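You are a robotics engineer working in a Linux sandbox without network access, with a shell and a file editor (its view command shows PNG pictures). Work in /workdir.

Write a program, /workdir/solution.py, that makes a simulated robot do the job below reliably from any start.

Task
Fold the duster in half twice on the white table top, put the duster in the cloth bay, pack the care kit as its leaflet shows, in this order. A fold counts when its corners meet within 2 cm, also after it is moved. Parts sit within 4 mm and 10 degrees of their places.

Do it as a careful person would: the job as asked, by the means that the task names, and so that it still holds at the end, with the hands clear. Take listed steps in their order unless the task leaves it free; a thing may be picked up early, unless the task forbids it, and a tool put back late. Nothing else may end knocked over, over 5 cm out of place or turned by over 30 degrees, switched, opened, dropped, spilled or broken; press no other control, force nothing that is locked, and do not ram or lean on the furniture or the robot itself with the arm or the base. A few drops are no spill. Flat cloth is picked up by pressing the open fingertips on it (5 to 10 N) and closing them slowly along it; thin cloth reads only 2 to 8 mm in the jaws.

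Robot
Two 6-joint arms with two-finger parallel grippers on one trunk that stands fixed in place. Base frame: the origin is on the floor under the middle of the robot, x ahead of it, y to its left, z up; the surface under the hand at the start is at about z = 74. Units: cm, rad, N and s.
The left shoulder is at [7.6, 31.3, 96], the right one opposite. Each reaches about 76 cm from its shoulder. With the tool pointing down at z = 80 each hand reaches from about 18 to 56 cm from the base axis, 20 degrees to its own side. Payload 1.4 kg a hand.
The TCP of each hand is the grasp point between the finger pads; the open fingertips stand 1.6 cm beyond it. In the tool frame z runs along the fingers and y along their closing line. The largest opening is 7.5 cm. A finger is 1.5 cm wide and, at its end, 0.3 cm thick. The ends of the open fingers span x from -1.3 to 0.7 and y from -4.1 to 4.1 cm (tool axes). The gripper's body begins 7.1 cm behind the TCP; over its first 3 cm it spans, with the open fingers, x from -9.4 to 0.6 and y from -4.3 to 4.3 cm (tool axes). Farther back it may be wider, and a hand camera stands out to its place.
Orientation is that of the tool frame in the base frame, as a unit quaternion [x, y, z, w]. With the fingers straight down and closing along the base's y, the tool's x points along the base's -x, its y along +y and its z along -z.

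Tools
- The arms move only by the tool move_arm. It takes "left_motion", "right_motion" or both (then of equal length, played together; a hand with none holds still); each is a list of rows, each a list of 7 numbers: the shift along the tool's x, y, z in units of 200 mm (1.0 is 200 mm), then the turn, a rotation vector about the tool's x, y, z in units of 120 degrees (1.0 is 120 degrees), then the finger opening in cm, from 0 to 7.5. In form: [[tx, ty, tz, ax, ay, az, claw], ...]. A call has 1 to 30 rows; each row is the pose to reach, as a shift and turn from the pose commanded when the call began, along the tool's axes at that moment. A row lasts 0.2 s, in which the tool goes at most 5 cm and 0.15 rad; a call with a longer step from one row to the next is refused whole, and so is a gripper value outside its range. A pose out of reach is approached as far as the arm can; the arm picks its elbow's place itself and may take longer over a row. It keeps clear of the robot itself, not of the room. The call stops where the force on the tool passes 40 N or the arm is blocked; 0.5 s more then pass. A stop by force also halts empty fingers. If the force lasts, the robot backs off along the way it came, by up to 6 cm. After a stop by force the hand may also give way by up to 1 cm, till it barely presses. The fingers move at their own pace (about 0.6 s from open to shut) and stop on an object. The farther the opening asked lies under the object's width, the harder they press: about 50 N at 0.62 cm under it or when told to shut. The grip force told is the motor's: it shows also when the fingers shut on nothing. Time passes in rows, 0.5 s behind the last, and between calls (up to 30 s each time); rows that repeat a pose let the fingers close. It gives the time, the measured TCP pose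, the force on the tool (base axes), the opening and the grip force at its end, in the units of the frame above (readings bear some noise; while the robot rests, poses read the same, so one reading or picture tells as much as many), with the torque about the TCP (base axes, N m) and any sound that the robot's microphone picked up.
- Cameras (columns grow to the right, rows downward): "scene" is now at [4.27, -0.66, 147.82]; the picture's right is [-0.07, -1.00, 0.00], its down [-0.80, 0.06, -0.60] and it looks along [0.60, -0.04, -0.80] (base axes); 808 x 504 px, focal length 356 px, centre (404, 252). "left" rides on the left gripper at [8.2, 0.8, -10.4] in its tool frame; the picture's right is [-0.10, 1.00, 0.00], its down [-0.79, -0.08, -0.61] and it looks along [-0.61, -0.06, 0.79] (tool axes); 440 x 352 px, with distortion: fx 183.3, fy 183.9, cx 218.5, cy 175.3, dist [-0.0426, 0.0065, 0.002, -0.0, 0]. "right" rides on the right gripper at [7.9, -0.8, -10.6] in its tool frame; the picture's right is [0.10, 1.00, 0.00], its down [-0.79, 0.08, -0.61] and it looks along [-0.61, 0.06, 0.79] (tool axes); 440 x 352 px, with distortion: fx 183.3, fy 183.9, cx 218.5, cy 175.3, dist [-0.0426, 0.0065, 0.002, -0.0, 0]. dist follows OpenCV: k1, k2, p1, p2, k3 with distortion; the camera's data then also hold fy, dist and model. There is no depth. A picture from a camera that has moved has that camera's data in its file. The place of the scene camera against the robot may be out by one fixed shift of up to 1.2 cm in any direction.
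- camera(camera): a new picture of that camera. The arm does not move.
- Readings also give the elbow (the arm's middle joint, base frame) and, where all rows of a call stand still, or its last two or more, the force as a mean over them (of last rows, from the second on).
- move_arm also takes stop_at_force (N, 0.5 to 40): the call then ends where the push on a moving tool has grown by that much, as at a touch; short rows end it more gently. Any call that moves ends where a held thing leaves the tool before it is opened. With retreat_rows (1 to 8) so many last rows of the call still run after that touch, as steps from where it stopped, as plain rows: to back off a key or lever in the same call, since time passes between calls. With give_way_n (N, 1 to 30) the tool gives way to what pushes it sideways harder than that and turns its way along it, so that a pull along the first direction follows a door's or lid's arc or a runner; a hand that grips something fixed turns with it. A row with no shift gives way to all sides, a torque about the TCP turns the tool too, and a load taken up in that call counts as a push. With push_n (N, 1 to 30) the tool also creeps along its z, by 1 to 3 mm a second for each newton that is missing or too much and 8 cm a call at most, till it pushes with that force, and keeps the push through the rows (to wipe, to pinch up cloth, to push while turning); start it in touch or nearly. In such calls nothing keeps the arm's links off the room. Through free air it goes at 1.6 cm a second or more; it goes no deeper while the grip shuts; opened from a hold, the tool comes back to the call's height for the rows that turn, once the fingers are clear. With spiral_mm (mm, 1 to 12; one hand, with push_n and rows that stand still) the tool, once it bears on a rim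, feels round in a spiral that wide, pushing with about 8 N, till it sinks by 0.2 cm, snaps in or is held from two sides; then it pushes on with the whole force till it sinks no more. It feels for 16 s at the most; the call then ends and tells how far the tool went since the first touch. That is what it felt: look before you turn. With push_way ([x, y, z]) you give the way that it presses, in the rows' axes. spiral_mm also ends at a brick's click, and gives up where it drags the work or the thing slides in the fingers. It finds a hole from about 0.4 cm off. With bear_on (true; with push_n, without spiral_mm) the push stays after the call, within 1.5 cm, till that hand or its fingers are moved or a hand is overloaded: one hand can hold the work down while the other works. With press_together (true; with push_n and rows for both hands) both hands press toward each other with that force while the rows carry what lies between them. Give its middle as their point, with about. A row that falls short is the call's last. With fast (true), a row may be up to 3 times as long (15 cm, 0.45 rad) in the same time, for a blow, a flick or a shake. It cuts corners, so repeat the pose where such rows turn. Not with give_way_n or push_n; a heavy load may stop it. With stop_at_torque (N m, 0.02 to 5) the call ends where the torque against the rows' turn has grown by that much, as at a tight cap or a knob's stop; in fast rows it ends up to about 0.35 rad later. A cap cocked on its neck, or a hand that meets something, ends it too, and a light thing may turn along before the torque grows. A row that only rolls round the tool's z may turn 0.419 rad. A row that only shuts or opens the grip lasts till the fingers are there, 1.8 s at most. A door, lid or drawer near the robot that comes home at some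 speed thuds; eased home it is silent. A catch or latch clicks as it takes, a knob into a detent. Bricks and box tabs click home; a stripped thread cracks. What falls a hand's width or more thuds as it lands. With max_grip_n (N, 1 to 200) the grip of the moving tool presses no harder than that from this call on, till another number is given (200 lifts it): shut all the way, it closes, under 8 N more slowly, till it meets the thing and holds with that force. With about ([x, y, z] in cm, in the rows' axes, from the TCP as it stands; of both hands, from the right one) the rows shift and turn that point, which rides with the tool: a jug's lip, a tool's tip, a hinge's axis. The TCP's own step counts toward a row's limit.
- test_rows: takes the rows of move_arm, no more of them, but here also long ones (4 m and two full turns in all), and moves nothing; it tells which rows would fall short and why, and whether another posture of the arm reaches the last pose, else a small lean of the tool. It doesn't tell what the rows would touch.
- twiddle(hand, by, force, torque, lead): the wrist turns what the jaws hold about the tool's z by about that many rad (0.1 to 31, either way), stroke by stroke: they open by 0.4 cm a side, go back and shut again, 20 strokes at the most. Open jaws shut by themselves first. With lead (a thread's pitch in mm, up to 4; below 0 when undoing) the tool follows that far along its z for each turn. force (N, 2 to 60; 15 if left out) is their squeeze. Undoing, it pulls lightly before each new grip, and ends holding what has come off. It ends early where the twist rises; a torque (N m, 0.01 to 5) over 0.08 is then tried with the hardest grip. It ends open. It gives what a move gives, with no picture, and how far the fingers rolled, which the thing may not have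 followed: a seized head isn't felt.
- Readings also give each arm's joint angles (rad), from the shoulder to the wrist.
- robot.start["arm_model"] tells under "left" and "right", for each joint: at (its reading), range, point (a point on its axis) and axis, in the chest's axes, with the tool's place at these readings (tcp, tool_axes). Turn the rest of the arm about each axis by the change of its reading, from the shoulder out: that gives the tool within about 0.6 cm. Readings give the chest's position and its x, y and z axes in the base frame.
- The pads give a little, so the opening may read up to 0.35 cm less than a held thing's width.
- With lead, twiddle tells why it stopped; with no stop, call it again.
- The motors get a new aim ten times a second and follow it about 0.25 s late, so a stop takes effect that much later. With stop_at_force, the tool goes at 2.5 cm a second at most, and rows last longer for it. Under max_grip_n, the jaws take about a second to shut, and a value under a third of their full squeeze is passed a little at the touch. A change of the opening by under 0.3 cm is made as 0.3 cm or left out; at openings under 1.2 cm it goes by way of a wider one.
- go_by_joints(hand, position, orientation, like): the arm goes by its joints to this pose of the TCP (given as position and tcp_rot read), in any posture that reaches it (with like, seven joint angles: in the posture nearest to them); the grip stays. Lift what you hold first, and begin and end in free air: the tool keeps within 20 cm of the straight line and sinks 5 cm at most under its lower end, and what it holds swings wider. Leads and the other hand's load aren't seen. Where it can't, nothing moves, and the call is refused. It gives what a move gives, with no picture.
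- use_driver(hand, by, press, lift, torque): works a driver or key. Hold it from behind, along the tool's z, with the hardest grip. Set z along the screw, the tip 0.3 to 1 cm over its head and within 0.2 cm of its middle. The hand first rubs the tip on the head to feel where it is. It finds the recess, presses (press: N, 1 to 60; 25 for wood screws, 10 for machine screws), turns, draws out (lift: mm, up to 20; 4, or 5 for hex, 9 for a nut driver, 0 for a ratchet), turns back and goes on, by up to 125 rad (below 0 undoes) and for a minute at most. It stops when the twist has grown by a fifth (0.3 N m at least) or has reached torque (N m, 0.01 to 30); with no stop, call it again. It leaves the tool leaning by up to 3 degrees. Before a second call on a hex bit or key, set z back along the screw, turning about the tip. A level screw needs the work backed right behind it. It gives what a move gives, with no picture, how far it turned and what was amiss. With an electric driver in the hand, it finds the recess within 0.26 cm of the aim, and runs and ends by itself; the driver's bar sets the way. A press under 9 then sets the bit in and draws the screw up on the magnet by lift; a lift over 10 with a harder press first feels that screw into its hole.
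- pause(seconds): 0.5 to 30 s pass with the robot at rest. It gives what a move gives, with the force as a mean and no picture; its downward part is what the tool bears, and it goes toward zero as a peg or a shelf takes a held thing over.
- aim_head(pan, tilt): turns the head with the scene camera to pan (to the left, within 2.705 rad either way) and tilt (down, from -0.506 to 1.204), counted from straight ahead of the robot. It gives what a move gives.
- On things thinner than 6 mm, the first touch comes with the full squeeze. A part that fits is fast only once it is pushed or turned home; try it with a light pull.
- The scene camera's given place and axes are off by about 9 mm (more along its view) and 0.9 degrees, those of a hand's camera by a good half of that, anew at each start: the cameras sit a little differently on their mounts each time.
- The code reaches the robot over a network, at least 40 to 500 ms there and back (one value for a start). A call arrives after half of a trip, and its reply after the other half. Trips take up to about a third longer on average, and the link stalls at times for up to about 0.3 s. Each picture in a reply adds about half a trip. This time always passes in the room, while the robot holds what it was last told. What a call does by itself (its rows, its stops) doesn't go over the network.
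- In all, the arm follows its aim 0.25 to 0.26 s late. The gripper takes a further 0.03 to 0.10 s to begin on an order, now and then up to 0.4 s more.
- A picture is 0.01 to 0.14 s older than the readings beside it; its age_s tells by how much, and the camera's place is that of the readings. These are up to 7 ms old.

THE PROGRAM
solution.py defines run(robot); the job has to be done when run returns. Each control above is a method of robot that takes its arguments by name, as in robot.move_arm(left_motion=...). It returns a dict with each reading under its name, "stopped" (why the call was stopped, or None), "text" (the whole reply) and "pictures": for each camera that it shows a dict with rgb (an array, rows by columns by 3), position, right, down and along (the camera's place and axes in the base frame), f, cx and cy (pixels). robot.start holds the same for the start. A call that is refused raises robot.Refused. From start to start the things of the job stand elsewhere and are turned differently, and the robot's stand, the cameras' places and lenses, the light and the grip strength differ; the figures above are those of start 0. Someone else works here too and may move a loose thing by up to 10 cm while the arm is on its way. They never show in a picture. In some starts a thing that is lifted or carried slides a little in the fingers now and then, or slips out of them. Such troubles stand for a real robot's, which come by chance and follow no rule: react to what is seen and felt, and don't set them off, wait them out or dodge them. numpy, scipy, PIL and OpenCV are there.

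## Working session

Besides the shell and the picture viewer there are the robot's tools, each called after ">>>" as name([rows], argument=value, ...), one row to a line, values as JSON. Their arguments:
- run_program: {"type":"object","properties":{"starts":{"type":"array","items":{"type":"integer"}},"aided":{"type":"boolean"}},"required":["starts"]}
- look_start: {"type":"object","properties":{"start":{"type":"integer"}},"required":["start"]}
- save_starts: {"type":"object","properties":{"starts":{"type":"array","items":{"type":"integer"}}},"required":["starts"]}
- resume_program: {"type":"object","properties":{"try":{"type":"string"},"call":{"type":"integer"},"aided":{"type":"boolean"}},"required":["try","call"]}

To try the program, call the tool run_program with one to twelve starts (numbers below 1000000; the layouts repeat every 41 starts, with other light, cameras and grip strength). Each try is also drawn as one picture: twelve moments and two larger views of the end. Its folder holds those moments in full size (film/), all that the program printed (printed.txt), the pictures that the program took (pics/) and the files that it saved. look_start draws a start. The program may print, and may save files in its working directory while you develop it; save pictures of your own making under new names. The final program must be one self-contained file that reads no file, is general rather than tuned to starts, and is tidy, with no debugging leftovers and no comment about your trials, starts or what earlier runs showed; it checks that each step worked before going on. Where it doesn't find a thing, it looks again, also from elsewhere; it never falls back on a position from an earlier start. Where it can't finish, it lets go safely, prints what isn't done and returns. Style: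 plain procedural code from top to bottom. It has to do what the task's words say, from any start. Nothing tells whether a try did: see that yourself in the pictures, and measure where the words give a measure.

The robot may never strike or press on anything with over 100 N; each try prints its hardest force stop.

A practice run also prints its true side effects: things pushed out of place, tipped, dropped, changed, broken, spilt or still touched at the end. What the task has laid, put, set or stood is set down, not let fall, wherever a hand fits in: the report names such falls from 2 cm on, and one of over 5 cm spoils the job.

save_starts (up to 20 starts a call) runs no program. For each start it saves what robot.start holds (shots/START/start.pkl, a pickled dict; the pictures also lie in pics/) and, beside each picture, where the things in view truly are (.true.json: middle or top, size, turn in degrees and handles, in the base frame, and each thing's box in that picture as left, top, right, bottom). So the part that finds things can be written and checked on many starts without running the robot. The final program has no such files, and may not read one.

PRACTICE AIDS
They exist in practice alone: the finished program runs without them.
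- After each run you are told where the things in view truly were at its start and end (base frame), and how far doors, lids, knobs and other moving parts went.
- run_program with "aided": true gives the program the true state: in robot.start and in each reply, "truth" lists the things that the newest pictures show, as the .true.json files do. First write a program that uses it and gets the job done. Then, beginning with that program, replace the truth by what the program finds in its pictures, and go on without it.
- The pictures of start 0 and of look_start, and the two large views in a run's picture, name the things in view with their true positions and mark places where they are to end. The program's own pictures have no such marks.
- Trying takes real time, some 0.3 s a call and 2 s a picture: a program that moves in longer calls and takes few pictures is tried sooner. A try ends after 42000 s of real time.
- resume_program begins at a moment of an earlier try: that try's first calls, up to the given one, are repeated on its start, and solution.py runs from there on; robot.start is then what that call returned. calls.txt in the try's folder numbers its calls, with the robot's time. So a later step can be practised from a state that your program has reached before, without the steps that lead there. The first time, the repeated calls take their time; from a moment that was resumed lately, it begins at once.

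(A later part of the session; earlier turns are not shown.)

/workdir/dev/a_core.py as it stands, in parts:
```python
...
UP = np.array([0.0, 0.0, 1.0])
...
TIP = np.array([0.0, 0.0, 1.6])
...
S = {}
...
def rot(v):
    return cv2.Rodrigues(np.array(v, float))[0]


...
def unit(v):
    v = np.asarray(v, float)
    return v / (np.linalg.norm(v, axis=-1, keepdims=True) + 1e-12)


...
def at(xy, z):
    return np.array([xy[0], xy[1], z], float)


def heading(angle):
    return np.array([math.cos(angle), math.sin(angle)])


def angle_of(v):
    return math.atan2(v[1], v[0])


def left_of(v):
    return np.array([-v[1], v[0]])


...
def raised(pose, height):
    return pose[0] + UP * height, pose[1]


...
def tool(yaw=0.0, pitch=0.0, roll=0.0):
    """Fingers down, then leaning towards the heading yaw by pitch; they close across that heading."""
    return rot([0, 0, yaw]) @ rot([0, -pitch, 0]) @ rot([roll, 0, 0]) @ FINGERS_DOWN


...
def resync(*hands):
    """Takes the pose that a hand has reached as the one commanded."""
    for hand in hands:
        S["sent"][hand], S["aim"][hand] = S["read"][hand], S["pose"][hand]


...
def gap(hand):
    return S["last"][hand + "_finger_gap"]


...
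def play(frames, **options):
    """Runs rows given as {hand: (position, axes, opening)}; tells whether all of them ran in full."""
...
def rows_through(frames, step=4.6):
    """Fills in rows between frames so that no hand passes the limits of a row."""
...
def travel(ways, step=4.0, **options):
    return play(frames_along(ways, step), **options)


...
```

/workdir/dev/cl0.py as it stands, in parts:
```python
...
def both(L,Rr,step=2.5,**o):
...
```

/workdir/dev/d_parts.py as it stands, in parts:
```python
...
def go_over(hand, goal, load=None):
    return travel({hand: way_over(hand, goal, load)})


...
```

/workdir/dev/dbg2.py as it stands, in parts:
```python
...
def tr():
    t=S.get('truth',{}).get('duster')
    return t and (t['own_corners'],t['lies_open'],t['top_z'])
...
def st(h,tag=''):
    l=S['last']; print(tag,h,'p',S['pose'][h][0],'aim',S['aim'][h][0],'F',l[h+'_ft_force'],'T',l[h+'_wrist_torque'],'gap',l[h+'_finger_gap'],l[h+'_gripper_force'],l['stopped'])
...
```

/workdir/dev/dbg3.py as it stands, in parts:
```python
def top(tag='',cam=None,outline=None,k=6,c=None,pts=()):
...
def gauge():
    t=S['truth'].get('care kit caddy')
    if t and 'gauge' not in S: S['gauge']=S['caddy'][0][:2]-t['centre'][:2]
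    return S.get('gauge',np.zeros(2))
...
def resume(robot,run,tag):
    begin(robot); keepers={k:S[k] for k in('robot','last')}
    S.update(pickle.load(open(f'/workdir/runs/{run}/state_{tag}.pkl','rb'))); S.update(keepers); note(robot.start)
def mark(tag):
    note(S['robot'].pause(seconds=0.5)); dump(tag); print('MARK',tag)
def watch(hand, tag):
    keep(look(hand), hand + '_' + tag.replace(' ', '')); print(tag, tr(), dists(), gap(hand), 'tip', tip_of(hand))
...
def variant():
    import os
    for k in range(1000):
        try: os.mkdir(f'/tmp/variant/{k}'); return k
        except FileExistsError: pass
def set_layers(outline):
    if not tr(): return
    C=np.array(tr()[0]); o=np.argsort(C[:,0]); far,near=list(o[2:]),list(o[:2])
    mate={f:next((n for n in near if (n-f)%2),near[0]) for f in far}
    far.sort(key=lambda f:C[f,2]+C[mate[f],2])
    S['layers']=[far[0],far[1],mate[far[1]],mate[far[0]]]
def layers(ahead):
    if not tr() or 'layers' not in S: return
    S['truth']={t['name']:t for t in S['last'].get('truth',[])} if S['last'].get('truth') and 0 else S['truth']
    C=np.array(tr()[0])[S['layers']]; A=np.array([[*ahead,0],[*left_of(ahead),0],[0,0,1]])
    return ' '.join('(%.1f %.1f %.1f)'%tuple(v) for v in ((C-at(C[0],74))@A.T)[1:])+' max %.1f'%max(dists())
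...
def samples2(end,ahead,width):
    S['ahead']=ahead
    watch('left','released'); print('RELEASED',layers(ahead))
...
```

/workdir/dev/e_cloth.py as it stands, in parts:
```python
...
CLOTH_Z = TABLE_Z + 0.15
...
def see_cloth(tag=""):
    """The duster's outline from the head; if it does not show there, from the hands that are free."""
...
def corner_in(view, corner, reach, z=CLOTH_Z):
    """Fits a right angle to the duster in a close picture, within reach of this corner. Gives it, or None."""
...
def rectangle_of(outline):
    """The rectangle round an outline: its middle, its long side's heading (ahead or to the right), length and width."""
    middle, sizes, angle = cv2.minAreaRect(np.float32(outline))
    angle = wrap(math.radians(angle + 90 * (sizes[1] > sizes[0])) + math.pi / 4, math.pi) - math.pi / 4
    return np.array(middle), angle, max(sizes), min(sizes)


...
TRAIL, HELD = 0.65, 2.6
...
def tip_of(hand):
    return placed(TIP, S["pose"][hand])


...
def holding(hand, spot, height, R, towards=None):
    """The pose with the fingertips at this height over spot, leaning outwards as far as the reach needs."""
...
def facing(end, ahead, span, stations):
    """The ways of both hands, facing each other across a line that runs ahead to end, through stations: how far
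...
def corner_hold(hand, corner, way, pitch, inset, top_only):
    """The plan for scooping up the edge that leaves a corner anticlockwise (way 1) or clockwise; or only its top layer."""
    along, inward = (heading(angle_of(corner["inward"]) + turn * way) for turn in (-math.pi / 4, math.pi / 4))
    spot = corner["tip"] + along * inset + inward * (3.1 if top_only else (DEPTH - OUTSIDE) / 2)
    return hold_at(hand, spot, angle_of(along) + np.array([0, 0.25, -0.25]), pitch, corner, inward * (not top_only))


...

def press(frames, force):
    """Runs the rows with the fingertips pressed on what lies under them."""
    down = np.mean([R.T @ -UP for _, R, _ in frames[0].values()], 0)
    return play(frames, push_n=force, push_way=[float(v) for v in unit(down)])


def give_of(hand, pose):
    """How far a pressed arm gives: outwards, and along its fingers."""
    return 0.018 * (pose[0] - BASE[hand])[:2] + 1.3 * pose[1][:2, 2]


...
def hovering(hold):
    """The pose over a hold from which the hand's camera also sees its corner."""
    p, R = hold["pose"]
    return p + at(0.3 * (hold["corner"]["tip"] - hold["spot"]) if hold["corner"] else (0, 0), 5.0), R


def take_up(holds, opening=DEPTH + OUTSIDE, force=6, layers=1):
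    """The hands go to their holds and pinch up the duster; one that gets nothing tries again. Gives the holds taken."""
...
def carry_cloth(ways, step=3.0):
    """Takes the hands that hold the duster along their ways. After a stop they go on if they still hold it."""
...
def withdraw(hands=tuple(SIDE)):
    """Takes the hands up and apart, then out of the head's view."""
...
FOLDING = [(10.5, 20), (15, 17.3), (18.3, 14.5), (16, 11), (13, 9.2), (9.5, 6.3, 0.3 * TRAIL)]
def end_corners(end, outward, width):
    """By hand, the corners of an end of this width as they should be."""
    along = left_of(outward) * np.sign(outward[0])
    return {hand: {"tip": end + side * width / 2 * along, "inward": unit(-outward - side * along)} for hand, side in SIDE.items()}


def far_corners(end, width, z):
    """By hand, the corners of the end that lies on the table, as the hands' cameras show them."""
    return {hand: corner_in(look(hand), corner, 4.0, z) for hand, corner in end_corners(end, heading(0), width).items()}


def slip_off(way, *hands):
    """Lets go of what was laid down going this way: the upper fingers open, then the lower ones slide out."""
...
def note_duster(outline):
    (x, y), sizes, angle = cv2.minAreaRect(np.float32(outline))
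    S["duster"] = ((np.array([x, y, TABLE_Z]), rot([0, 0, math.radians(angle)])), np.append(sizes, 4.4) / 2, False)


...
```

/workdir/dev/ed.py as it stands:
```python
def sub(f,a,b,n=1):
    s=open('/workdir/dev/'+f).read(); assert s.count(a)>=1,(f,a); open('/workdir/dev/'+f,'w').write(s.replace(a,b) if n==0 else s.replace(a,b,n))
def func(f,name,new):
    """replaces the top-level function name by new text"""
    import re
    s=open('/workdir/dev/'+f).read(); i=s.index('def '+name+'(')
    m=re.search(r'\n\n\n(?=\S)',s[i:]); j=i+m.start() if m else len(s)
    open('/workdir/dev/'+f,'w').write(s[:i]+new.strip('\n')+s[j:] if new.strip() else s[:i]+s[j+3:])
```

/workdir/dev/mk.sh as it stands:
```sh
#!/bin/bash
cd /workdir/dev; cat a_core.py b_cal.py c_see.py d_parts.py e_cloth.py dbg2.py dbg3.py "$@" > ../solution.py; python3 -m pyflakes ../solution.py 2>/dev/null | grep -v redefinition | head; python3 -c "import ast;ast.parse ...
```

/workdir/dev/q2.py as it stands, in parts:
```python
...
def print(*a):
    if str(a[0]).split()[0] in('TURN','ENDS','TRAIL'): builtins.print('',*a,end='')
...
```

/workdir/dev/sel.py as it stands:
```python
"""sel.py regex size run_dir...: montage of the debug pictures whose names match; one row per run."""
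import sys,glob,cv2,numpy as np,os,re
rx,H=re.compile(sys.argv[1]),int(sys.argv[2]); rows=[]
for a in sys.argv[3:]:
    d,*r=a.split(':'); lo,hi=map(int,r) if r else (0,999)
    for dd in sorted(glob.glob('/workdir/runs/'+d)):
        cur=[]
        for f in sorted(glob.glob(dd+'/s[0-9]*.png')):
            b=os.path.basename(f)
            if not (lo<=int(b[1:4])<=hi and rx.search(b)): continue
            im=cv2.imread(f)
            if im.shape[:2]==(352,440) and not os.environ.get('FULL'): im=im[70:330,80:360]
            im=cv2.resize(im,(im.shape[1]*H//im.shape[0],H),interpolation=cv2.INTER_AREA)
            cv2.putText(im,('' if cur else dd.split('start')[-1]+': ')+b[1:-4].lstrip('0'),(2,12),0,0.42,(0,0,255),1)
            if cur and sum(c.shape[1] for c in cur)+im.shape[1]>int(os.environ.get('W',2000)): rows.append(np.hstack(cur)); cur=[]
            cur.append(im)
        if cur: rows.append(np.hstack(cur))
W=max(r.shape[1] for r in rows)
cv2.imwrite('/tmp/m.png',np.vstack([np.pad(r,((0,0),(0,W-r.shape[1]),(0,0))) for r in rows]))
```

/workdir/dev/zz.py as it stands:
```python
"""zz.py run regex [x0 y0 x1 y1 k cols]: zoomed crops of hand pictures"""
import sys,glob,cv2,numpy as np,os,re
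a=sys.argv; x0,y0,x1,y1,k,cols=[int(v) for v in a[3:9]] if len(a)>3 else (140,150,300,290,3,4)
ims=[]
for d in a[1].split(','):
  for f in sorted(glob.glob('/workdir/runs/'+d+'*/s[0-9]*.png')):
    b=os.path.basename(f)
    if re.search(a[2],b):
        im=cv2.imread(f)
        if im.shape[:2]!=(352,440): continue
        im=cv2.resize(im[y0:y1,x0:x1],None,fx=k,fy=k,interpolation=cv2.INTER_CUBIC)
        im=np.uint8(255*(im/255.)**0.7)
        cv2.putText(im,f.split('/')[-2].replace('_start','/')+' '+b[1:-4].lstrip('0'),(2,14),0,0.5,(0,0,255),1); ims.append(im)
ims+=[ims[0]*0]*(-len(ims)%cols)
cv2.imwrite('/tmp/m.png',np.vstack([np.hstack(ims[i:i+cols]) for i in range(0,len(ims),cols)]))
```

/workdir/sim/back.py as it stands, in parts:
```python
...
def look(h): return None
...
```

```bash
cd /workdir/dev; grep -v bear ../runs/095_start7/log.txt | cut -c1-230; FULL=1 W=1900 python3 sel.py 'left_[pcrudr]|right_[ur]|T[tse]' 370 '095*'
```

```text
 536.8 variant 0
 536.8 top 1 loop ([[35.8, 7.8, 74.4], [63.7, 1.7, 74.8], [63.2, 1.7, 74.7], [36.0, 7.8, 74.5]], 0.5, 74.8) area 412 [28.6, 0.5, 27.9, 0.2, 28.1, 28.4]
 543.4 corner right 0.82 [32.58 -6.34] [-0.2  0.2] 0.00 (0, array([ 3.3, 14. ])) 
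 556.6    shut [(0.3, 37.0)]
 557.8    pinch right [34.09 -4.88] down [0.15 0.04 0.06] got [0.71 0.19 0.11] gap 0.3 36.5 (0, array([ 3.1, 14.2]))
 565.8 corner left 0.55 [35.76  8.01] [0. 0.] 0.00 (0, array([-4.1, -2.1])) 
 565.8 top 4 tent ([[31.8, 5.8, 74.6], [60.3, 0.8, 74.8], [59.9, 0.9, 74.7], [31.9, 5.2, 74.6]], 0.47, 78.1) area False [28.9, 0.4, 28.3, 0.6, 28.5, 28.7]
 565.8 O [31.73  5.56] None
 565.8 inner [ 0.49 -0.11 -0.02]
 570.1 pinned left p [33.43  3.97 75.71] aim [31.51  3.62 74.85] F [-2.1, 2.3, 16.0] T [0.02, -0.44, 0.05] gap 5.48 0.1 None
 570.1 off [ 0.78  0.38 -0.24]
 570.1 pinned ([[31.9, 5.2, 74.6], [60.3, 0.8, 74.8], [59.9, 0.9, 74.7], [32.0, 4.6, 74.6]], 0.46, 78.1) [28.7, 0.4, 28.1, 0.6, 28.3, 28.6] 5.48 tip [33.36  3.57 74.16]
 571.6 raised ([[32.1, 4.8, 74.7], [60.3, 0.8, 74.8], [59.8, 0.9, 74.7], [32.3, 4.4, 75.1]], 0.46, 81.3) [28.5, 0.5, 27.7, 0.6, 28.0, 28.2] 5.51 tip [33.48  3.44 74.15]
 571.6 raised ([[32.1, 4.8, 74.7], [60.3, 0.8, 74.8], [59.8, 0.9, 74.7], [32.3, 4.4, 75.1]], 0.46, 81.3) [28.5, 0.5, 27.7, 0.6, 28.0, 28.2] 0.3 tip [33.66 -5.64 79.85]
 571.6 still left p [33.54  3.85 75.7 ] aim [31.51  3.62 74.85] F [-1.2, 1.9, 13.1] T [0.05, -0.33, 0.04] gap 5.51 0.1 None
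 574.0 closing ([[33.6, 3.7, 75.2], [60.3, 0.8, 74.8], [59.8, 0.8, 74.7], [33.5, 3.8, 76.6]], 0.45, 81.3) [26.9, 0.5, 26.5, 1.4, 26.4, 27.0] 2.48 tip [34.69  2.98 74.16]
 574.0 closing left p [34.74  3.4  75.71] aim [32.93  3.31 74.78] F [-3.3, 1.2, 12.3] T [0.03, -0.16, 0.03] gap 2.48 0.0 None
 576.4 closing ([[35.3, 3.1, 75.7], [60.1, 0.8, 74.8], [59.7, 0.8, 74.7], [35.6, 2.9, 77.3]], 0.43, 81.3) [24.9, 0.4, 24.3, 1.6, 24.5, 24.7] 0.53 tip [35.46  2.62 74.23]
 576.4 closing left p [35.55  3.05 75.76] aim [34.2   3.03 74.71] F [-2.7, 1.4, 12.8] T [0.08, -0.1, 0.0] gap 0.53 7.0 None
 578.4 up ([[38.4, 4.1, 80.3], [60.0, 0.7, 74.8], [59.5, 0.8, 74.7], [38.6, 4.6, 81.9]], 0.4, 83.0) [22.5, 0.5, 22.4, 1.7, 22.1, 22.9] 0.23 tip [38.48  3.35 79.33]
 578.4 up ([[38.4, 4.1, 80.3], [60.0, 0.7, 74.8], [59.5, 0.8, 74.7], [38.6, 4.6, 81.9]], 0.4, 83.0) [22.5, 0.5, 22.4, 1.7, 22.1, 22.9] 0.3 tip [36.11 -6.51 81.51]
 579.8 MARK up
 587.2 corner left 0.81 [43.    4.35] [ 0.2 -0.6] 0.00 (1, array([-0.3, -0.5])) 
 587.2 corner right 0.81 [ 43.   -10.35] [-0.4 -1. ] 0.00 (2, array([-0.2, 14.6])) 
 587.2 far (0.5 0.0 0.8) (-8.5 0.3 6.1) (-8.2 0.8 7.6) max 11.1
 590.8 down ([[41.1, 2.7, 76.2], [45.1, 2.4, 74.7], [44.7, 2.4, 74.6], [42.2, 3.2, 77.3]], 0.25, 77.8) [4.3, 0.4, 3.8, 1.6, 4.0, 4.0] 0.23 tip [40.67  2.04 75.44]
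 590.8 [-0.5  -0.56 -0.66] tip-end [-2.86  5.89] 5.5
 590.8 down ([[41.1, 2.7, 76.2], [45.1, 2.4, 74.7], [44.7, 2.4, 74.6], [42.2, 3.2, 77.3]], 0.25, 77.8) [4.3, 0.4, 3.8, 1.6, 4.0, 4.0] 0.3 tip [40.76 -8.66 75.76]
 590.8 [-0.46  0.62 -0.64] tip-end [-2.35 -4.8 ] 5.5
 594.4 released ([[45.1, 2.2, 76.8], [49.3, 1.0, 74.7], [48.9, 1.2, 74.6], [46.3, 1.8, 77.4]], 0.27, 77.4) [4.8, 0.5, 3.9, 1.4, 4.5, 4.1] 2.01 tip [45.53  2.07 77.34]
 594.4 RELEASED (0.4 -0.2 0.7) (-3.8 0.8 2.8) (-2.6 0.5 3.4) max 4.8
 602.2 top 17 end ([[46.0, 2.6, 76.2], [49.3, 1.0, 74.6], [48.9, 1.2, 74.6], [48.6, 2.2, 74.9]], 0.27, 76.4) area False [4.0, 0.4, 1.1, 2.9, 3.6, 1.4]
 602.2 END (0.4 -0.2 0.6) (-3.0 1.3 2.2) (-0.3 1.0 0.9) max 4.0
```

View /tmp/m.png

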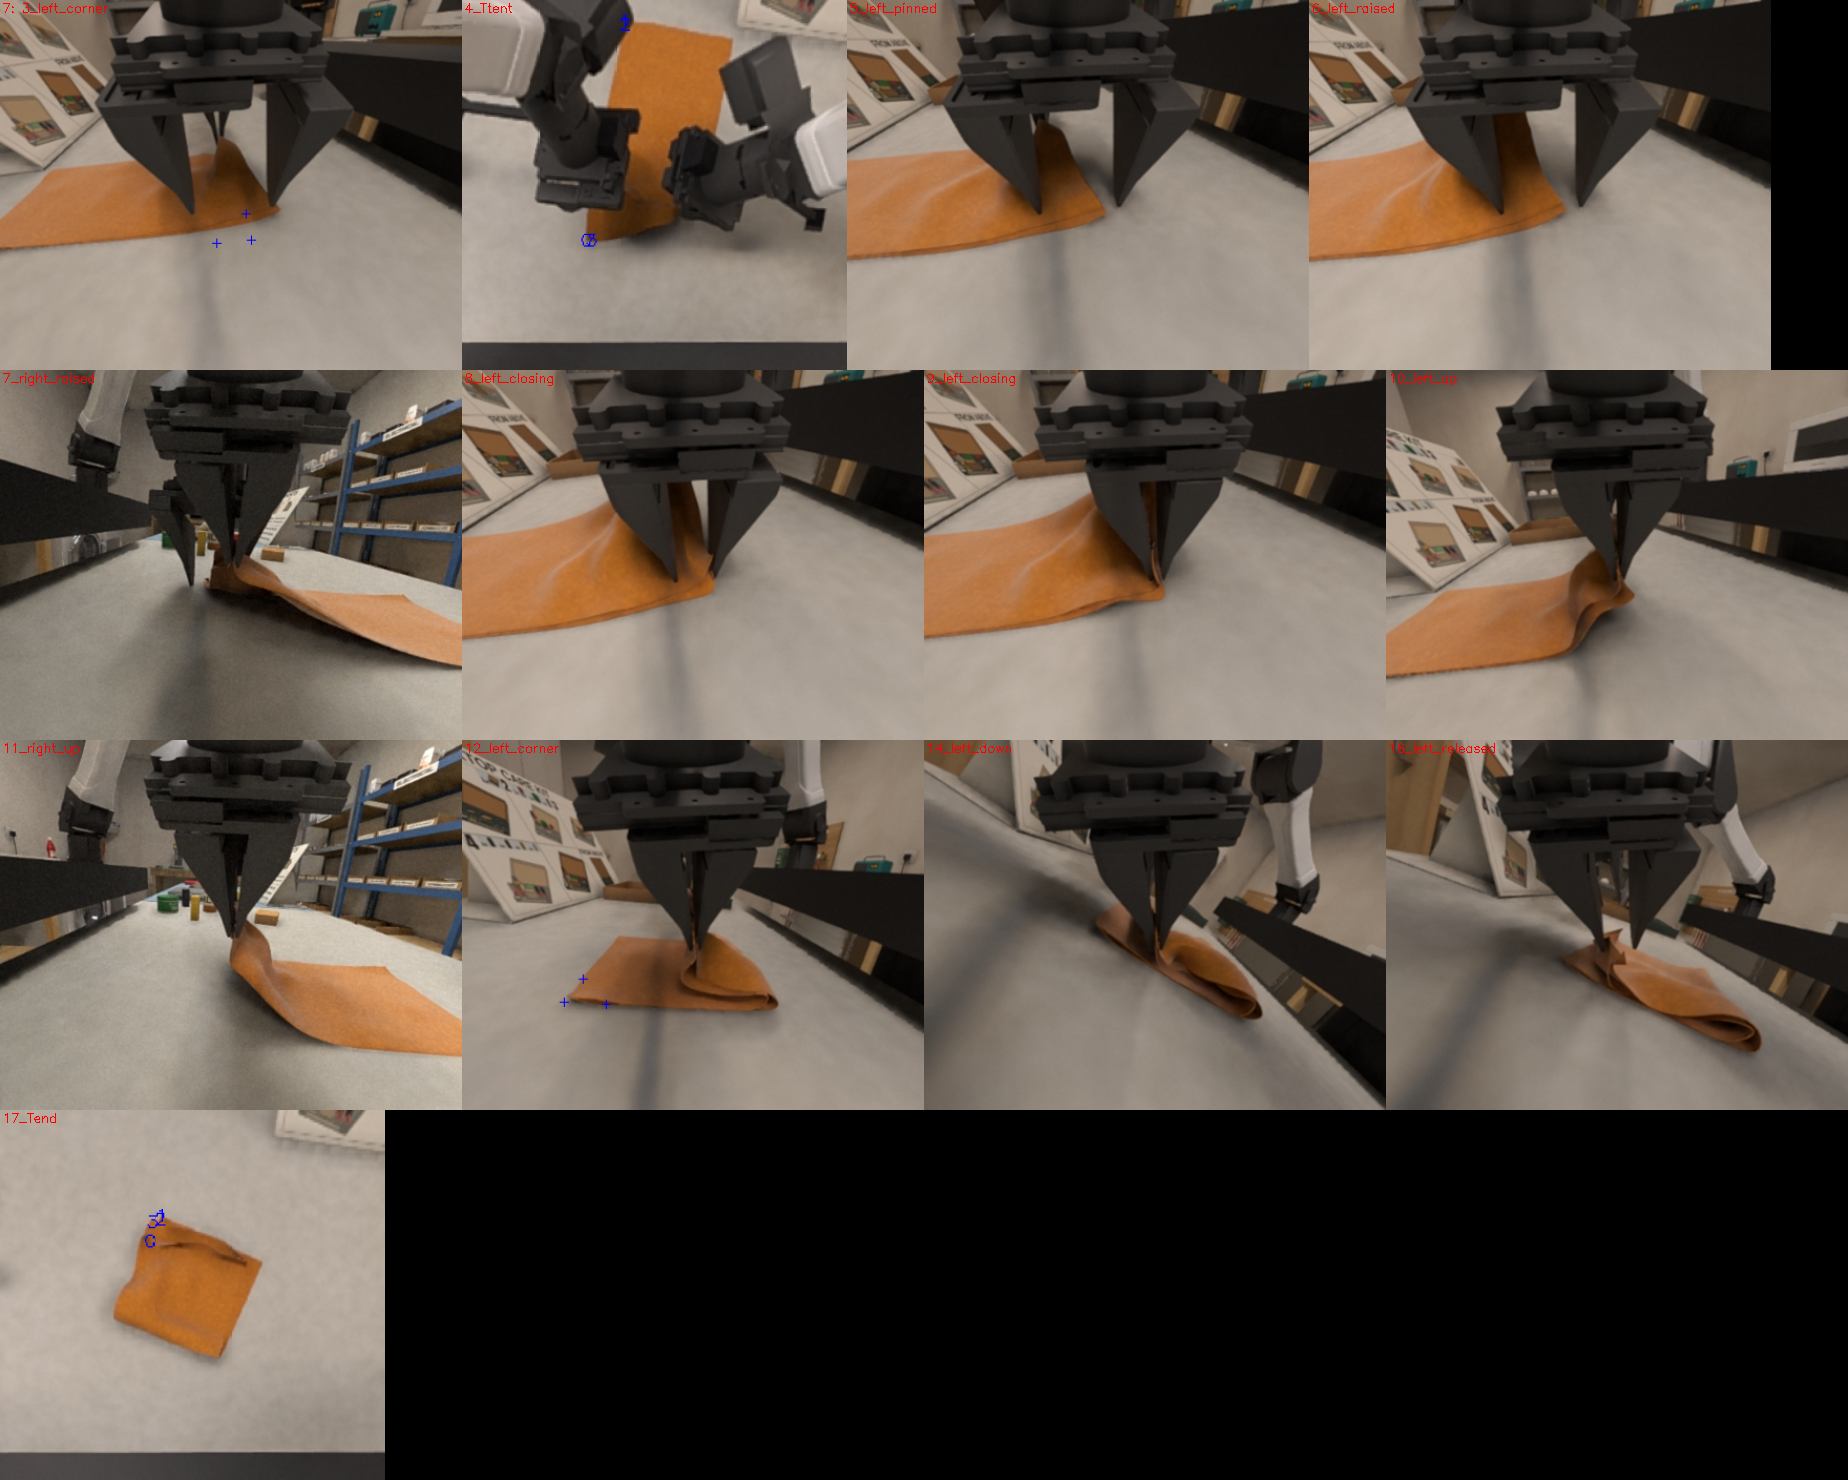

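```bash
cd /workdir/dev; python3 - <<'EOF'
from ed import *
sub('e_cloth.py','def press(frames, force):','def press(frames, force, **options):')
sub('e_cloth.py','push_way=[float(v) for v in unit(down)])','push_way=[float(v) for v in unit(down)], **options)')
EOF
cat > n5.py <<'EOF'

def pin_down(hand, pose, opening, force):
    play(rows_through([{hand: (*raised(pose, up), opening)} for up in (1.2, 0.6, 0.6)], 2.0))
    behind = np.clip(S['aim'][hand][0] - S['pose'][hand][0], -0.8, 0.8)
    play([{hand: (pose[0] + behind * [1, 1, 0.5] + UP * 0.3, pose[1], opening)}] * 2)
    press([{hand: (S['aim'][hand][0] - at(give_of(hand, pose) * k / 6, 0.04 * (k + 1)), S['aim'][hand][1], opening)} for k in range(7)], force, bear_on=True)
    st(hand, 'pinned'); print('off', S['pose'][hand][0] - pose[0])

def run(robot):
    resume(robot, '093_start7', 'moved')
    v = variant(); print('variant', v)
    KPOS, DEEP, INS, PITCH = [((2.6, 6.0, 7.8), 3.3, 2.0, 0.5), ((2.6, 6.0, 7.8), 2.4, 2.0, 0.5), ((4.5, 5.0, 7.0), 3.3, 2.0, 0.55)][v % 3]
    outline = see_cloth('loop'); note_duster(outline); set_layers(outline)
    middle, angle, length, width = rectangle_of(outline)
    corners = end_corners(middle - heading(angle) * length / 2, -heading(angle), width)
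    S['share'] = 0
    hold = corner_hold('right', corners['right'], -1, 0.45, 1.6, False)
    take_up({'right': hold}, layers=2)
    ahead = heading(angle); L = left_of(ahead)
    here = tip_of('right')[:2] + 1.5 * ahead
    R = tool(angle_of(L), 0.7)
    travel({'right': [holding('right', here, 2.0, R, ahead)]}, 1.5)
    opening = DEEP + 1.5
    S['grip']['left'] = opening
    corners['left']['tip'] = corners['left']['tip'] - 3 * ahead - 2 * L
    hold = corner_hold('left', corners['left'], 1, 0.3, INS, False)
    go_over('left', hovering(hold))
    view = look('left'); seen = corner_in(view, corners['left'], 3.0, CLOTH_Z + 0.3); top('tent')
    C = np.array(tr()[0]); O = C[np.argsort(C[:, 0])[:2], :2].mean(0) + gauge(); print('O', O, seen)
    seen = dict(corners['left'], tip=O)
    along, inward = (heading(angle_of(seen['inward']) + t) for t in (-math.pi / 4, math.pi / 4))
    pin = seen['tip'] + along * INS + inward * DEEP
    Rl = rot(at(left_of(inward) * 0.05, 0)) @ tool(angle_of(along), PITCH)
    inner = Rl[:, 1] * np.sign(Rl[:2, 1] @ inward) / 2
    pose = (at(pin, S['felt table']['left'] + 0.5) - Rl @ TIP - inner * opening, Rl)
    pin_down('left', pose, opening, 5); watch('left', 'pinned')
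    pin = (tip_of('left') + inner * opening)[:2]
    spot = pin + along * KPOS[1] + KPOS[0] * inward
    travel({'right': [holding('right', spot, KPOS[2], rot(at(left_of(inward) * 0.4, 0)) @ tool(angle_of(-along), 0.9), inward)]}, 1.0)
    watch('left', 'raised'); watch('right', 'raised'); st('left', 'still')
    resync('left')
    for first, part in ((opening, np.linspace(opening - 0.3, 2.4, 7)), (2.4, [2.0, 1.6, 1.2, 0.8, 0.4, 0, 0, 0])):
        p, Rl = S['aim']['left']
        press([{'left': (p + inner * (first - o) - UP * 0.04 * k, Rl, float(o))} for k, o in enumerate(part)], 5, bear_on=True)
        watch('left', 'closing'); st('left', 'closing'); print('pin moved', (tip_of('left') + inner * gap('left'))[:2] - pin)
    span = 14.5 - 1.6 - INS + 0.3
    mid = pin + along * span / 2
    carry_cloth(facing(mid, ahead, span, [(-2.0, 7)]), 1.5)
    watch('left', 'up'); watch('right', 'up'); mark('up')
    end = np.array([max(43.0, S["table"][0] - 18), S["zone"][1]])
    carry_cloth(facing(mid, ahead, span, [(-3, 13)]), 2.0)
    carry_cloth(facing(end, heading(0), span, [(7, 21)] + FOLDING[:-1] + [(9.5, 7.5)]), 1.5)
    far = far_corners(end, width, CLOTH_Z + 0.2)
    print("far", layers(heading(0)))
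    ahead = -left_of(unit(far["left"]["tip"] - far["right"]["tip"]))
    end = far["left"]["tip"] - left_of(ahead) * (span / 2 + INS)
    ways = facing(end, ahead, span, [(DEEP + 2.2, 4.2, 0.2), (DEEP + 0.5, 2.2, 0.1), (DEEP, 1.2, 0.0), (DEEP, 1.2, 0.0)])
    ways['right'] = facing(end, ahead, span, [(5.5, 4.2, TRAIL), (3.8, 2.4, TRAIL), (3.2, 1.5, TRAIL), (3.2, 1.5, TRAIL)])['right']
    carry_cloth(ways, 1.2)
    watch('left', 'down'); print('DOWN', layers(ahead), 'tip-end', (tip_of('left')[:2] - end) @ np.array([ahead, left_of(ahead)]).T, span / 2)
    p, R = S['aim']['left']; R = rot(at(left_of(ahead) * -0.05, 0)) @ R
    press([{'left': (p - at(give_of('left', (p, R)) * k / 6, 0.1 * (k + 1)), R, 0.0)} for k in range(7)], 3, bear_on=True)
    p, R = S['aim']['left']; inner = R[:, 1] * np.sign(R[:2, 1] @ ahead) / 2
    press([{'left': (p + inner * o - UP * 0.04 * k, R, float(o))} for k, o in enumerate(np.arange(0.5, 5.6, 0.5))], 3, bear_on=True)
    watch('left', 'opened'); print('OPENED', layers(ahead))
    slip_off(ahead, 'right')
    watch('left', 'rslip'); print('RSLIP', layers(ahead))
    resync('left'); travel({'left': [raised(S['aim']['left'], 5)]}, 1.5)
    samples2(end, ahead, width)
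    withdraw(); top('end'); print('END', layers(ahead))
EOF
./mk.sh n5.py; rm -rf /tmp/variant; mkdir -p /tmp/variant
```

```text
(no output)
```

>>> resume_program(try="093_start7", call=499, aided=true)

```text
start 7: the program ran to its end; ended at 610 s after 43 calls; force stops 0; side effects: none; picture: runs/096_start7/film.png
truly, at the start (base frame, cm): duster middle [38.2, -7.2, 76.0], its own corners [[35.4, -12.6, 74.1], [43.7, -16.1, 74.1], [33.9, -11.5, 77.5], [33.6, 4.1, 74.1]], 21% lying open; white table top top [46.0, -7.0, 74.0], turned -90.0 degrees; cloth bay top [39.5, -39.5, 74.4], turned -90.0 degrees; worktop oil bottle middle [22.2, 23.3, 79.6], turned 63.0 degrees; green beeswax tin middle [23.9, 35.4, 76.3], turned 66.0 degrees; touch up pot middle [40.4, 30.3, 76.9], turned -177.0 degrees; cork block middle [49.1, 24.3, 77.7], turned 154.0 degrees; brown filler stick middle [41.5, 24.4, 77.0], turned 149.0 degrees; white filler stick middle [53.2, 8.3, 77.0], turned -5.0 degrees; black filler stick middle [36.1, 15.5, 77.0], turned 90.0 degrees; yellow filler stick middle [22.9, 12.4, 77.0], turned -117.0 degrees; care kit caddy middle [33.1, -39.5, 75.7], turned -90.0 degrees; care kit leaflet middle [66.0, -35.8, 87.3], turned -98.0 degrees
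truly, at the end (base frame, cm): duster middle [37.5, -7.1, 74.4], its own corners [[37.5, -0.8, 75.6], [45.3, -0.8, 74.7], [44.7, -0.8, 74.6], [38.4, -1.3, 76.3]], 26% lying open; white table top top [46.0, -7.0, 74.0], turned -90.0 degrees; cloth bay top [42.8, -47.4, 74.4], turned -93.0 degrees; worktop oil bottle middle [35.8, 39.2, 79.6], turned 126.0 degrees; green beeswax tin middle [23.9, 35.4, 76.3], turned 66.0 degrees; touch up pot middle [40.4, 30.3, 76.9], turned -177.0 degrees; cork block middle [51.1, 28.6, 75.3], turned 156.0 degrees; brown filler stick middle [41.5, 24.4, 77.0], turned 149.0 degrees; white filler stick middle [45.7, 37.2, 77.0], turned -79.0 degrees; black filler stick middle [27.8, 45.4, 77.0], turned 126.0 degrees; yellow filler stick middle [31.9, 27.1, 77.0], turned -95.0 degrees; care kit caddy middle [36.4, -47.1, 75.7], turned -93.0 degrees; folded shorts middle [31.0, 73.8, 76.4], turned -89.0 degrees; folded shorts middle [30.4, 72.9, 74.8], turned -91.0 degrees
```

```bash
cd /workdir/dev; grep -v bear ../runs/096_start7/log.txt | cut -c1-230; python3 zz.py 096 'left_(pin|rai|clos|up|down|open|rsl|rel)' 120 130 320 290 2 4
```

```text
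 536.8 variant 0
 536.8 top 1 loop ([[35.8, 7.8, 74.4], [63.7, 1.7, 74.8], [63.2, 1.7, 74.7], [36.0, 7.8, 74.5]], 0.5, 74.8) area 412 [28.6, 0.5, 27.9, 0.2, 28.1, 28.4]
 543.4 corner right 0.82 [32.58 -6.34] [-0.3  0.4] -0.06 (0, array([ 3.4, 13.8])) 
 556.9    shut [(0.26, 59.6)]
 558.1    pinch right [34.07 -4.79] down [ 0.21 -0.12  0.07] got [0.93 0.05 0.08] gap 0.26 60.4 (0, array([ 2.9, 14.3]))
 565.9 corner left 0.80 [32.4  6.7] [-0.2 -0.7] 0.24 (0, array([-0.2, -0.2])) 
 565.9 top 4 tent ([[32.1, 5.7, 74.6], [60.6, 0.5, 74.8], [60.2, 0.5, 74.7], [32.3, 5.1, 74.6]], 0.47, 78.1) area False [29.0, 0.4, 28.3, 0.6, 28.6, 28.7]
 565.9 O [32.08  5.46] {'tip': array([32.2,  6. ]), 'inward': array([ 0.72, -0.69]), 'blunt': np.False_}
 570.8 pinned left p [33.68  4.15 75.76] aim [33.68  4.15 75.76] F [0.6, -0.2, 4.5] T [0.0, -0.17, 0.0] gap 4.75 0.0 None
 570.8 off [ 0.92  0.1  -0.15]
 570.8 pinned ([[32.5, 4.6, 74.4], [60.6, 0.5, 74.8], [60.1, 0.6, 74.7], [32.7, 4.1, 74.4]], 0.46, 78.1) [28.4, 0.5, 27.6, 0.5, 27.9, 28.1] 4.75 tip [33.55  3.41 74.35]
 573.0 raised ([[32.9, 3.3, 74.7], [60.6, 0.5, 74.8], [60.2, 0.6, 74.7], [33.3, 2.0, 74.8]], 0.41, 83.3) [27.8, 0.4, 26.9, 1.4, 27.4, 27.3] 4.75 tip [33.83  3.19 74.41]
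 573.0 raised ([[32.9, 3.3, 74.7], [60.6, 0.5, 74.8], [60.2, 0.6, 74.7], [33.3, 2.0, 74.8]], 0.41, 83.3) [27.8, 0.4, 26.9, 1.4, 27.4, 27.3] 0.26 tip [36.84 -3.55 81.57]
 573.0 still left p [33.95  3.95 75.82] aim [33.68  4.15 75.76] F [0.8, -0.2, 7.3] T [0.0, -0.18, 0.06] gap 4.75 0.2 None
 575.4 closing ([[33.6, 2.5, 75.2], [60.6, 0.5, 74.8], [60.2, 0.5, 74.7], [33.5, 1.7, 75.3]], 0.41, 83.3) [27.1, 0.4, 26.7, 0.8, 26.7, 27.1] 2.31 tip [34.76  2.78 74.43]
 575.4 closing left p [34.88  3.54 75.83] aim [34.88  3.54 75.83] F [-0.3, 0.0, 6.1] T [-0.03, -0.09, 0.02] gap 2.31 0.5 None
 575.4 pin moved [-0.   -0.37]
 577.7 closing ([[35.3, 2.2, 75.5], [60.6, 0.5, 74.8], [60.2, 0.5, 74.7], [35.2, 1.8, 75.8]], 0.4, 83.3) [25.4, 0.4, 25.1, 0.5, 25.0, 25.5] 0.17 tip [35.53  2.51 74.47]
 577.7 closing left p [35.68  3.28 75.86] aim [35.68  3.28 75.86] F [-1.5, 0.8, 6.3] T [-0.03, 0.02, 0.03] gap 0.17 29.0 None
 577.7 pin moved [-0.27 -0.41]
 579.5 up ([[36.7, 3.6, 79.3], [60.0, 0.7, 74.8], [59.5, 0.7, 74.7], [36.7, 3.1, 79.6]], 0.43, 82.8) [23.9, 0.5, 23.4, 0.6, 23.4, 23.9] 0.17 tip [36.85  3.79 78.48]
 579.5 up ([[36.7, 3.6, 79.3], [60.0, 0.7, 74.8], [59.5, 0.7, 74.7], [36.7, 3.1, 79.6]], 0.43, 82.8) [23.9, 0.5, 23.4, 0.6, 23.4, 23.9] 0.26 tip [35.55 -8.12 81.32]
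 581.0 MARK up
 588.1 corner left 0.73 [43.    4.35] [ 1.  -3.9] 0.00 (1, array([-0.3, -0.3])) 
 588.1 corner right 0.74 [ 43.   -10.35] [ 0.6 -3.8] 0.00 (1, array([ 0.1, 14.3])) 
 588.1 far (0.5 0.0 0.8) (-10.9 3.5 6.6) (-10.9 3.1 6.9) max 13.3
 592.2 down ([[39.5, -1.1, 75.7], [45.3, -0.9, 74.7], [44.8, -0.9, 74.6], [39.5, -1.5, 76.0]], 0.26, 78.2) [5.9, 0.5, 5.5, 0.5, 5.4, 6.0] 0.17 tip [39.62 -1.   74.69]
 592.2 DOWN (0.5 0.0 0.7) (-5.3 -0.3 1.7) (-5.3 -0.7 2.0) max 6.0 tip-end [-4.34  6.03] 5.6000000000000005
 597.2 opened ([[39.0, -0.7, 76.5], [45.4, -0.8, 74.6], [44.7, -0.8, 74.5], [39.1, -0.9, 76.4]], 0.26, 78.2) [6.7, 0.7, 5.9, 0.2, 6.0, 6.6] 5.45 tip [41.79 -0.06 74.35]
 597.2 OPENED (0.7 0.0 0.6) (-5.7 -0.1 2.5) (-5.6 -0.3 2.4) max 6.7
 600.5 rslip ([[39.0, -0.9, 76.6], [45.4, -0.8, 74.6], [44.7, -0.8, 74.5], [39.0, -1.2, 76.6]], 0.26, 77.1) [6.7, 0.7, 6.1, 0.3, 6.1, 6.7] 5.45 tip [41.8  -0.06 74.36]
 600.5 RSLIP (0.7 0.0 0.6) (-5.7 -0.3 2.6) (-5.7 -0.6 2.6) max 6.7
 602.1 released ([[37.5, -0.8, 75.6], [45.3, -0.8, 74.7], [44.7, -0.8, 74.6], [38.5, -1.3, 76.3]], 0.26, 76.7) [7.9, 0.6, 6.4, 1.3, 7.3, 7.0] 5.45 tip [41.31  1.19 77.32]
 602.1 RELEASED (0.6 0.0 0.7) (-7.2 -0.2 1.6) (-6.2 -0.7 2.3) max 7.9
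 609.5 top 18 end ([[37.5, -0.8, 75.6], [45.3, -0.8, 74.7], [44.7, -0.8, 74.6], [38.4, -1.3, 76.3]], 0.26, 76.7) area False [7.9, 0.6, 6.5, 1.2, 7.3, 7.1]
 609.5 END (0.6 0.0 0.7) (-7.2 -0.2 1.6) (-6.3 -0.7 2.3) max 7.9
```

View /tmp/m.png

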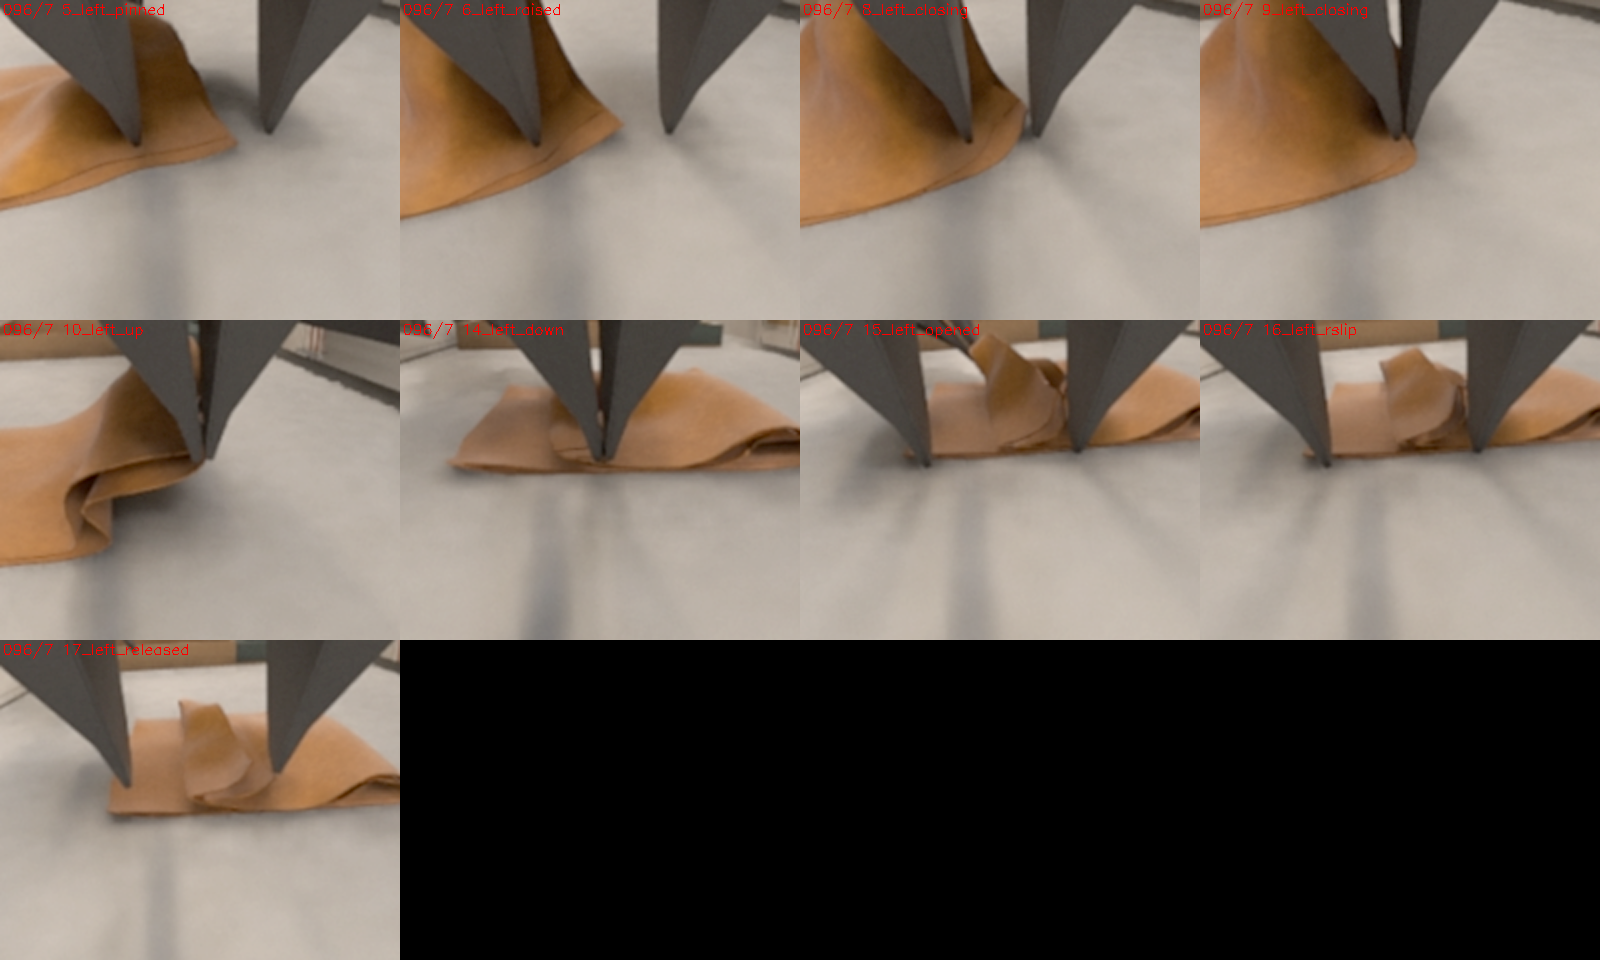

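```bash
cd /workdir/dev; python3 - <<'EOF'
s=open('n5.py').read()
s=s.replace("[((2.6, 6.0, 7.8), 3.3, 2.0, 0.5), ((2.6, 6.0, 7.8), 2.4, 2.0, 0.5), ((4.5, 5.0, 7.0), 3.3, 2.0, 0.55)]","[((0.3, 7.6, 6.0), 2.5, 2.6, 0.4), ((0.3, 7.6, 6.0), 3.0, 2.6, 0.4), ((0.0, 8.8, 4.0), 2.5, 2.6, 0.3)]")
a=s.index("    carry_cloth(facing(mid, ahead, span, [(-2.0, 7)]), 1.5)")
s=s[:a]+'''    def both(end, ahead, stations, lead=1.2):
        return dict(facing(end, ahead, span, stations), left=facing(end + lead * ahead, ahead, span, stations)['left'])
    carry_cloth(facing(mid, ahead, span, [(0.0, 7)]), 1.5)
    watch('left', 'up'); watch('right', 'up'); mark('up')
    end = np.array([max(43.0, S["table"][0] - 18), S["zone"][1]])
    carry_cloth(facing(mid, ahead, span, [(0, 13)]), 2.0)
    carry_cloth(facing(end, heading(0), span, [(7, 21)] + FOLDING[:-2] + [(13, 10, 0.2), (9.5, 8.0, 0.5)]), 1.5)
    far = far_corners(end, width, CLOTH_Z + 0.2)
    print("far", layers(heading(0)))
    ahead = -left_of(unit(far["left"]["tip"] - far["right"]["tip"]))
    end = far["left"]["tip"] - left_of(ahead) * (span / 2 + INS)
    carry_cloth(both(end, ahead, [(6.0, 5.2, TRAIL), (3.6, 2.4, TRAIL), (2.8, 1.4, TRAIL), (2.8, 1.4, TRAIL)]), 1.2)
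    watch('left', 'down'); print('DOWN', layers(ahead), 'tip-end', (tip_of('left')[:2] - end) @ np.array([ahead, left_of(ahead)]).T, span / 2)
    slip_off(ahead, 'right')
    watch('left', 'rslip'); print('RSLIP', layers(ahead))
    slip_off(ahead, 'left')
    samples2(end, ahead, width)
    withdraw(); top('end'); print('END', layers(ahead))
'''
open('n5.py','w').write(s)
EOF
./mk.sh n5.py; rm -rf /tmp/variant; mkdir -p /tmp/variant
```

```text
(no output)
```

>>> resume_program(try="093_start7", call=499, aided=true)

```text
start 7: the program ran to its end; ended at 606 s after 43 calls; force stops 0; side effects: none; picture: runs/097_start7/film.png
truly, at the start (base frame, cm): duster middle [38.2, -7.2, 76.0], its own corners [[35.4, -12.6, 74.1], [43.7, -16.1, 74.1], [33.9, -11.5, 77.5], [33.6, 4.1, 74.1]], 21% lying open; white table top top [46.0, -7.0, 74.0], turned -90.0 degrees; cloth bay top [39.5, -39.5, 74.4], turned -90.0 degrees; worktop oil bottle middle [22.2, 23.3, 79.6], turned 63.0 degrees; green beeswax tin middle [23.9, 35.4, 76.3], turned 66.0 degrees; touch up pot middle [40.4, 30.3, 76.9], turned -177.0 degrees; cork block middle [49.1, 24.3, 77.7], turned 154.0 degrees; brown filler stick middle [41.5, 24.4, 77.0], turned 149.0 degrees; white filler stick middle [53.2, 8.3, 77.0], turned -5.0 degrees; black filler stick middle [36.1, 15.5, 77.0], turned 90.0 degrees; yellow filler stick middle [22.9, 12.4, 77.0], turned -117.0 degrees; care kit caddy middle [33.1, -39.5, 75.7], turned -90.0 degrees; care kit leaflet middle [66.0, -35.8, 87.3], turned -98.0 degrees
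truly, at the end (base frame, cm): duster middle [40.0, -1.9, 74.5], its own corners [[45.8, 3.7, 75.1], [47.9, 3.0, 74.5], [47.3, 3.2, 74.4], [47.9, 3.2, 74.7]], 26% lying open; white table top top [46.0, -7.0, 74.0], turned -90.0 degrees; cloth bay top [42.8, -47.4, 74.4], turned -93.0 degrees; worktop oil bottle middle [35.8, 39.2, 79.6], turned 126.0 degrees; green beeswax tin middle [23.9, 35.4, 76.3], turned 66.0 degrees; touch up pot middle [40.4, 30.3, 76.9], turned -177.0 degrees; cork block middle [51.1, 28.6, 75.3], turned 156.0 degrees; brown filler stick middle [41.5, 24.4, 77.0], turned 149.0 degrees; white filler stick middle [45.7, 37.2, 77.0], turned -79.0 degrees; black filler stick middle [27.8, 45.4, 77.0], turned 126.0 degrees; yellow filler stick middle [31.9, 27.1, 77.0], turned -95.0 degrees; care kit caddy middle [36.4, -47.1, 75.7], turned -93.0 degrees; folded shorts middle [31.0, 73.8, 76.4], turned -89.0 degrees; folded shorts middle [30.4, 72.9, 74.8], turned -91.0 degrees
```

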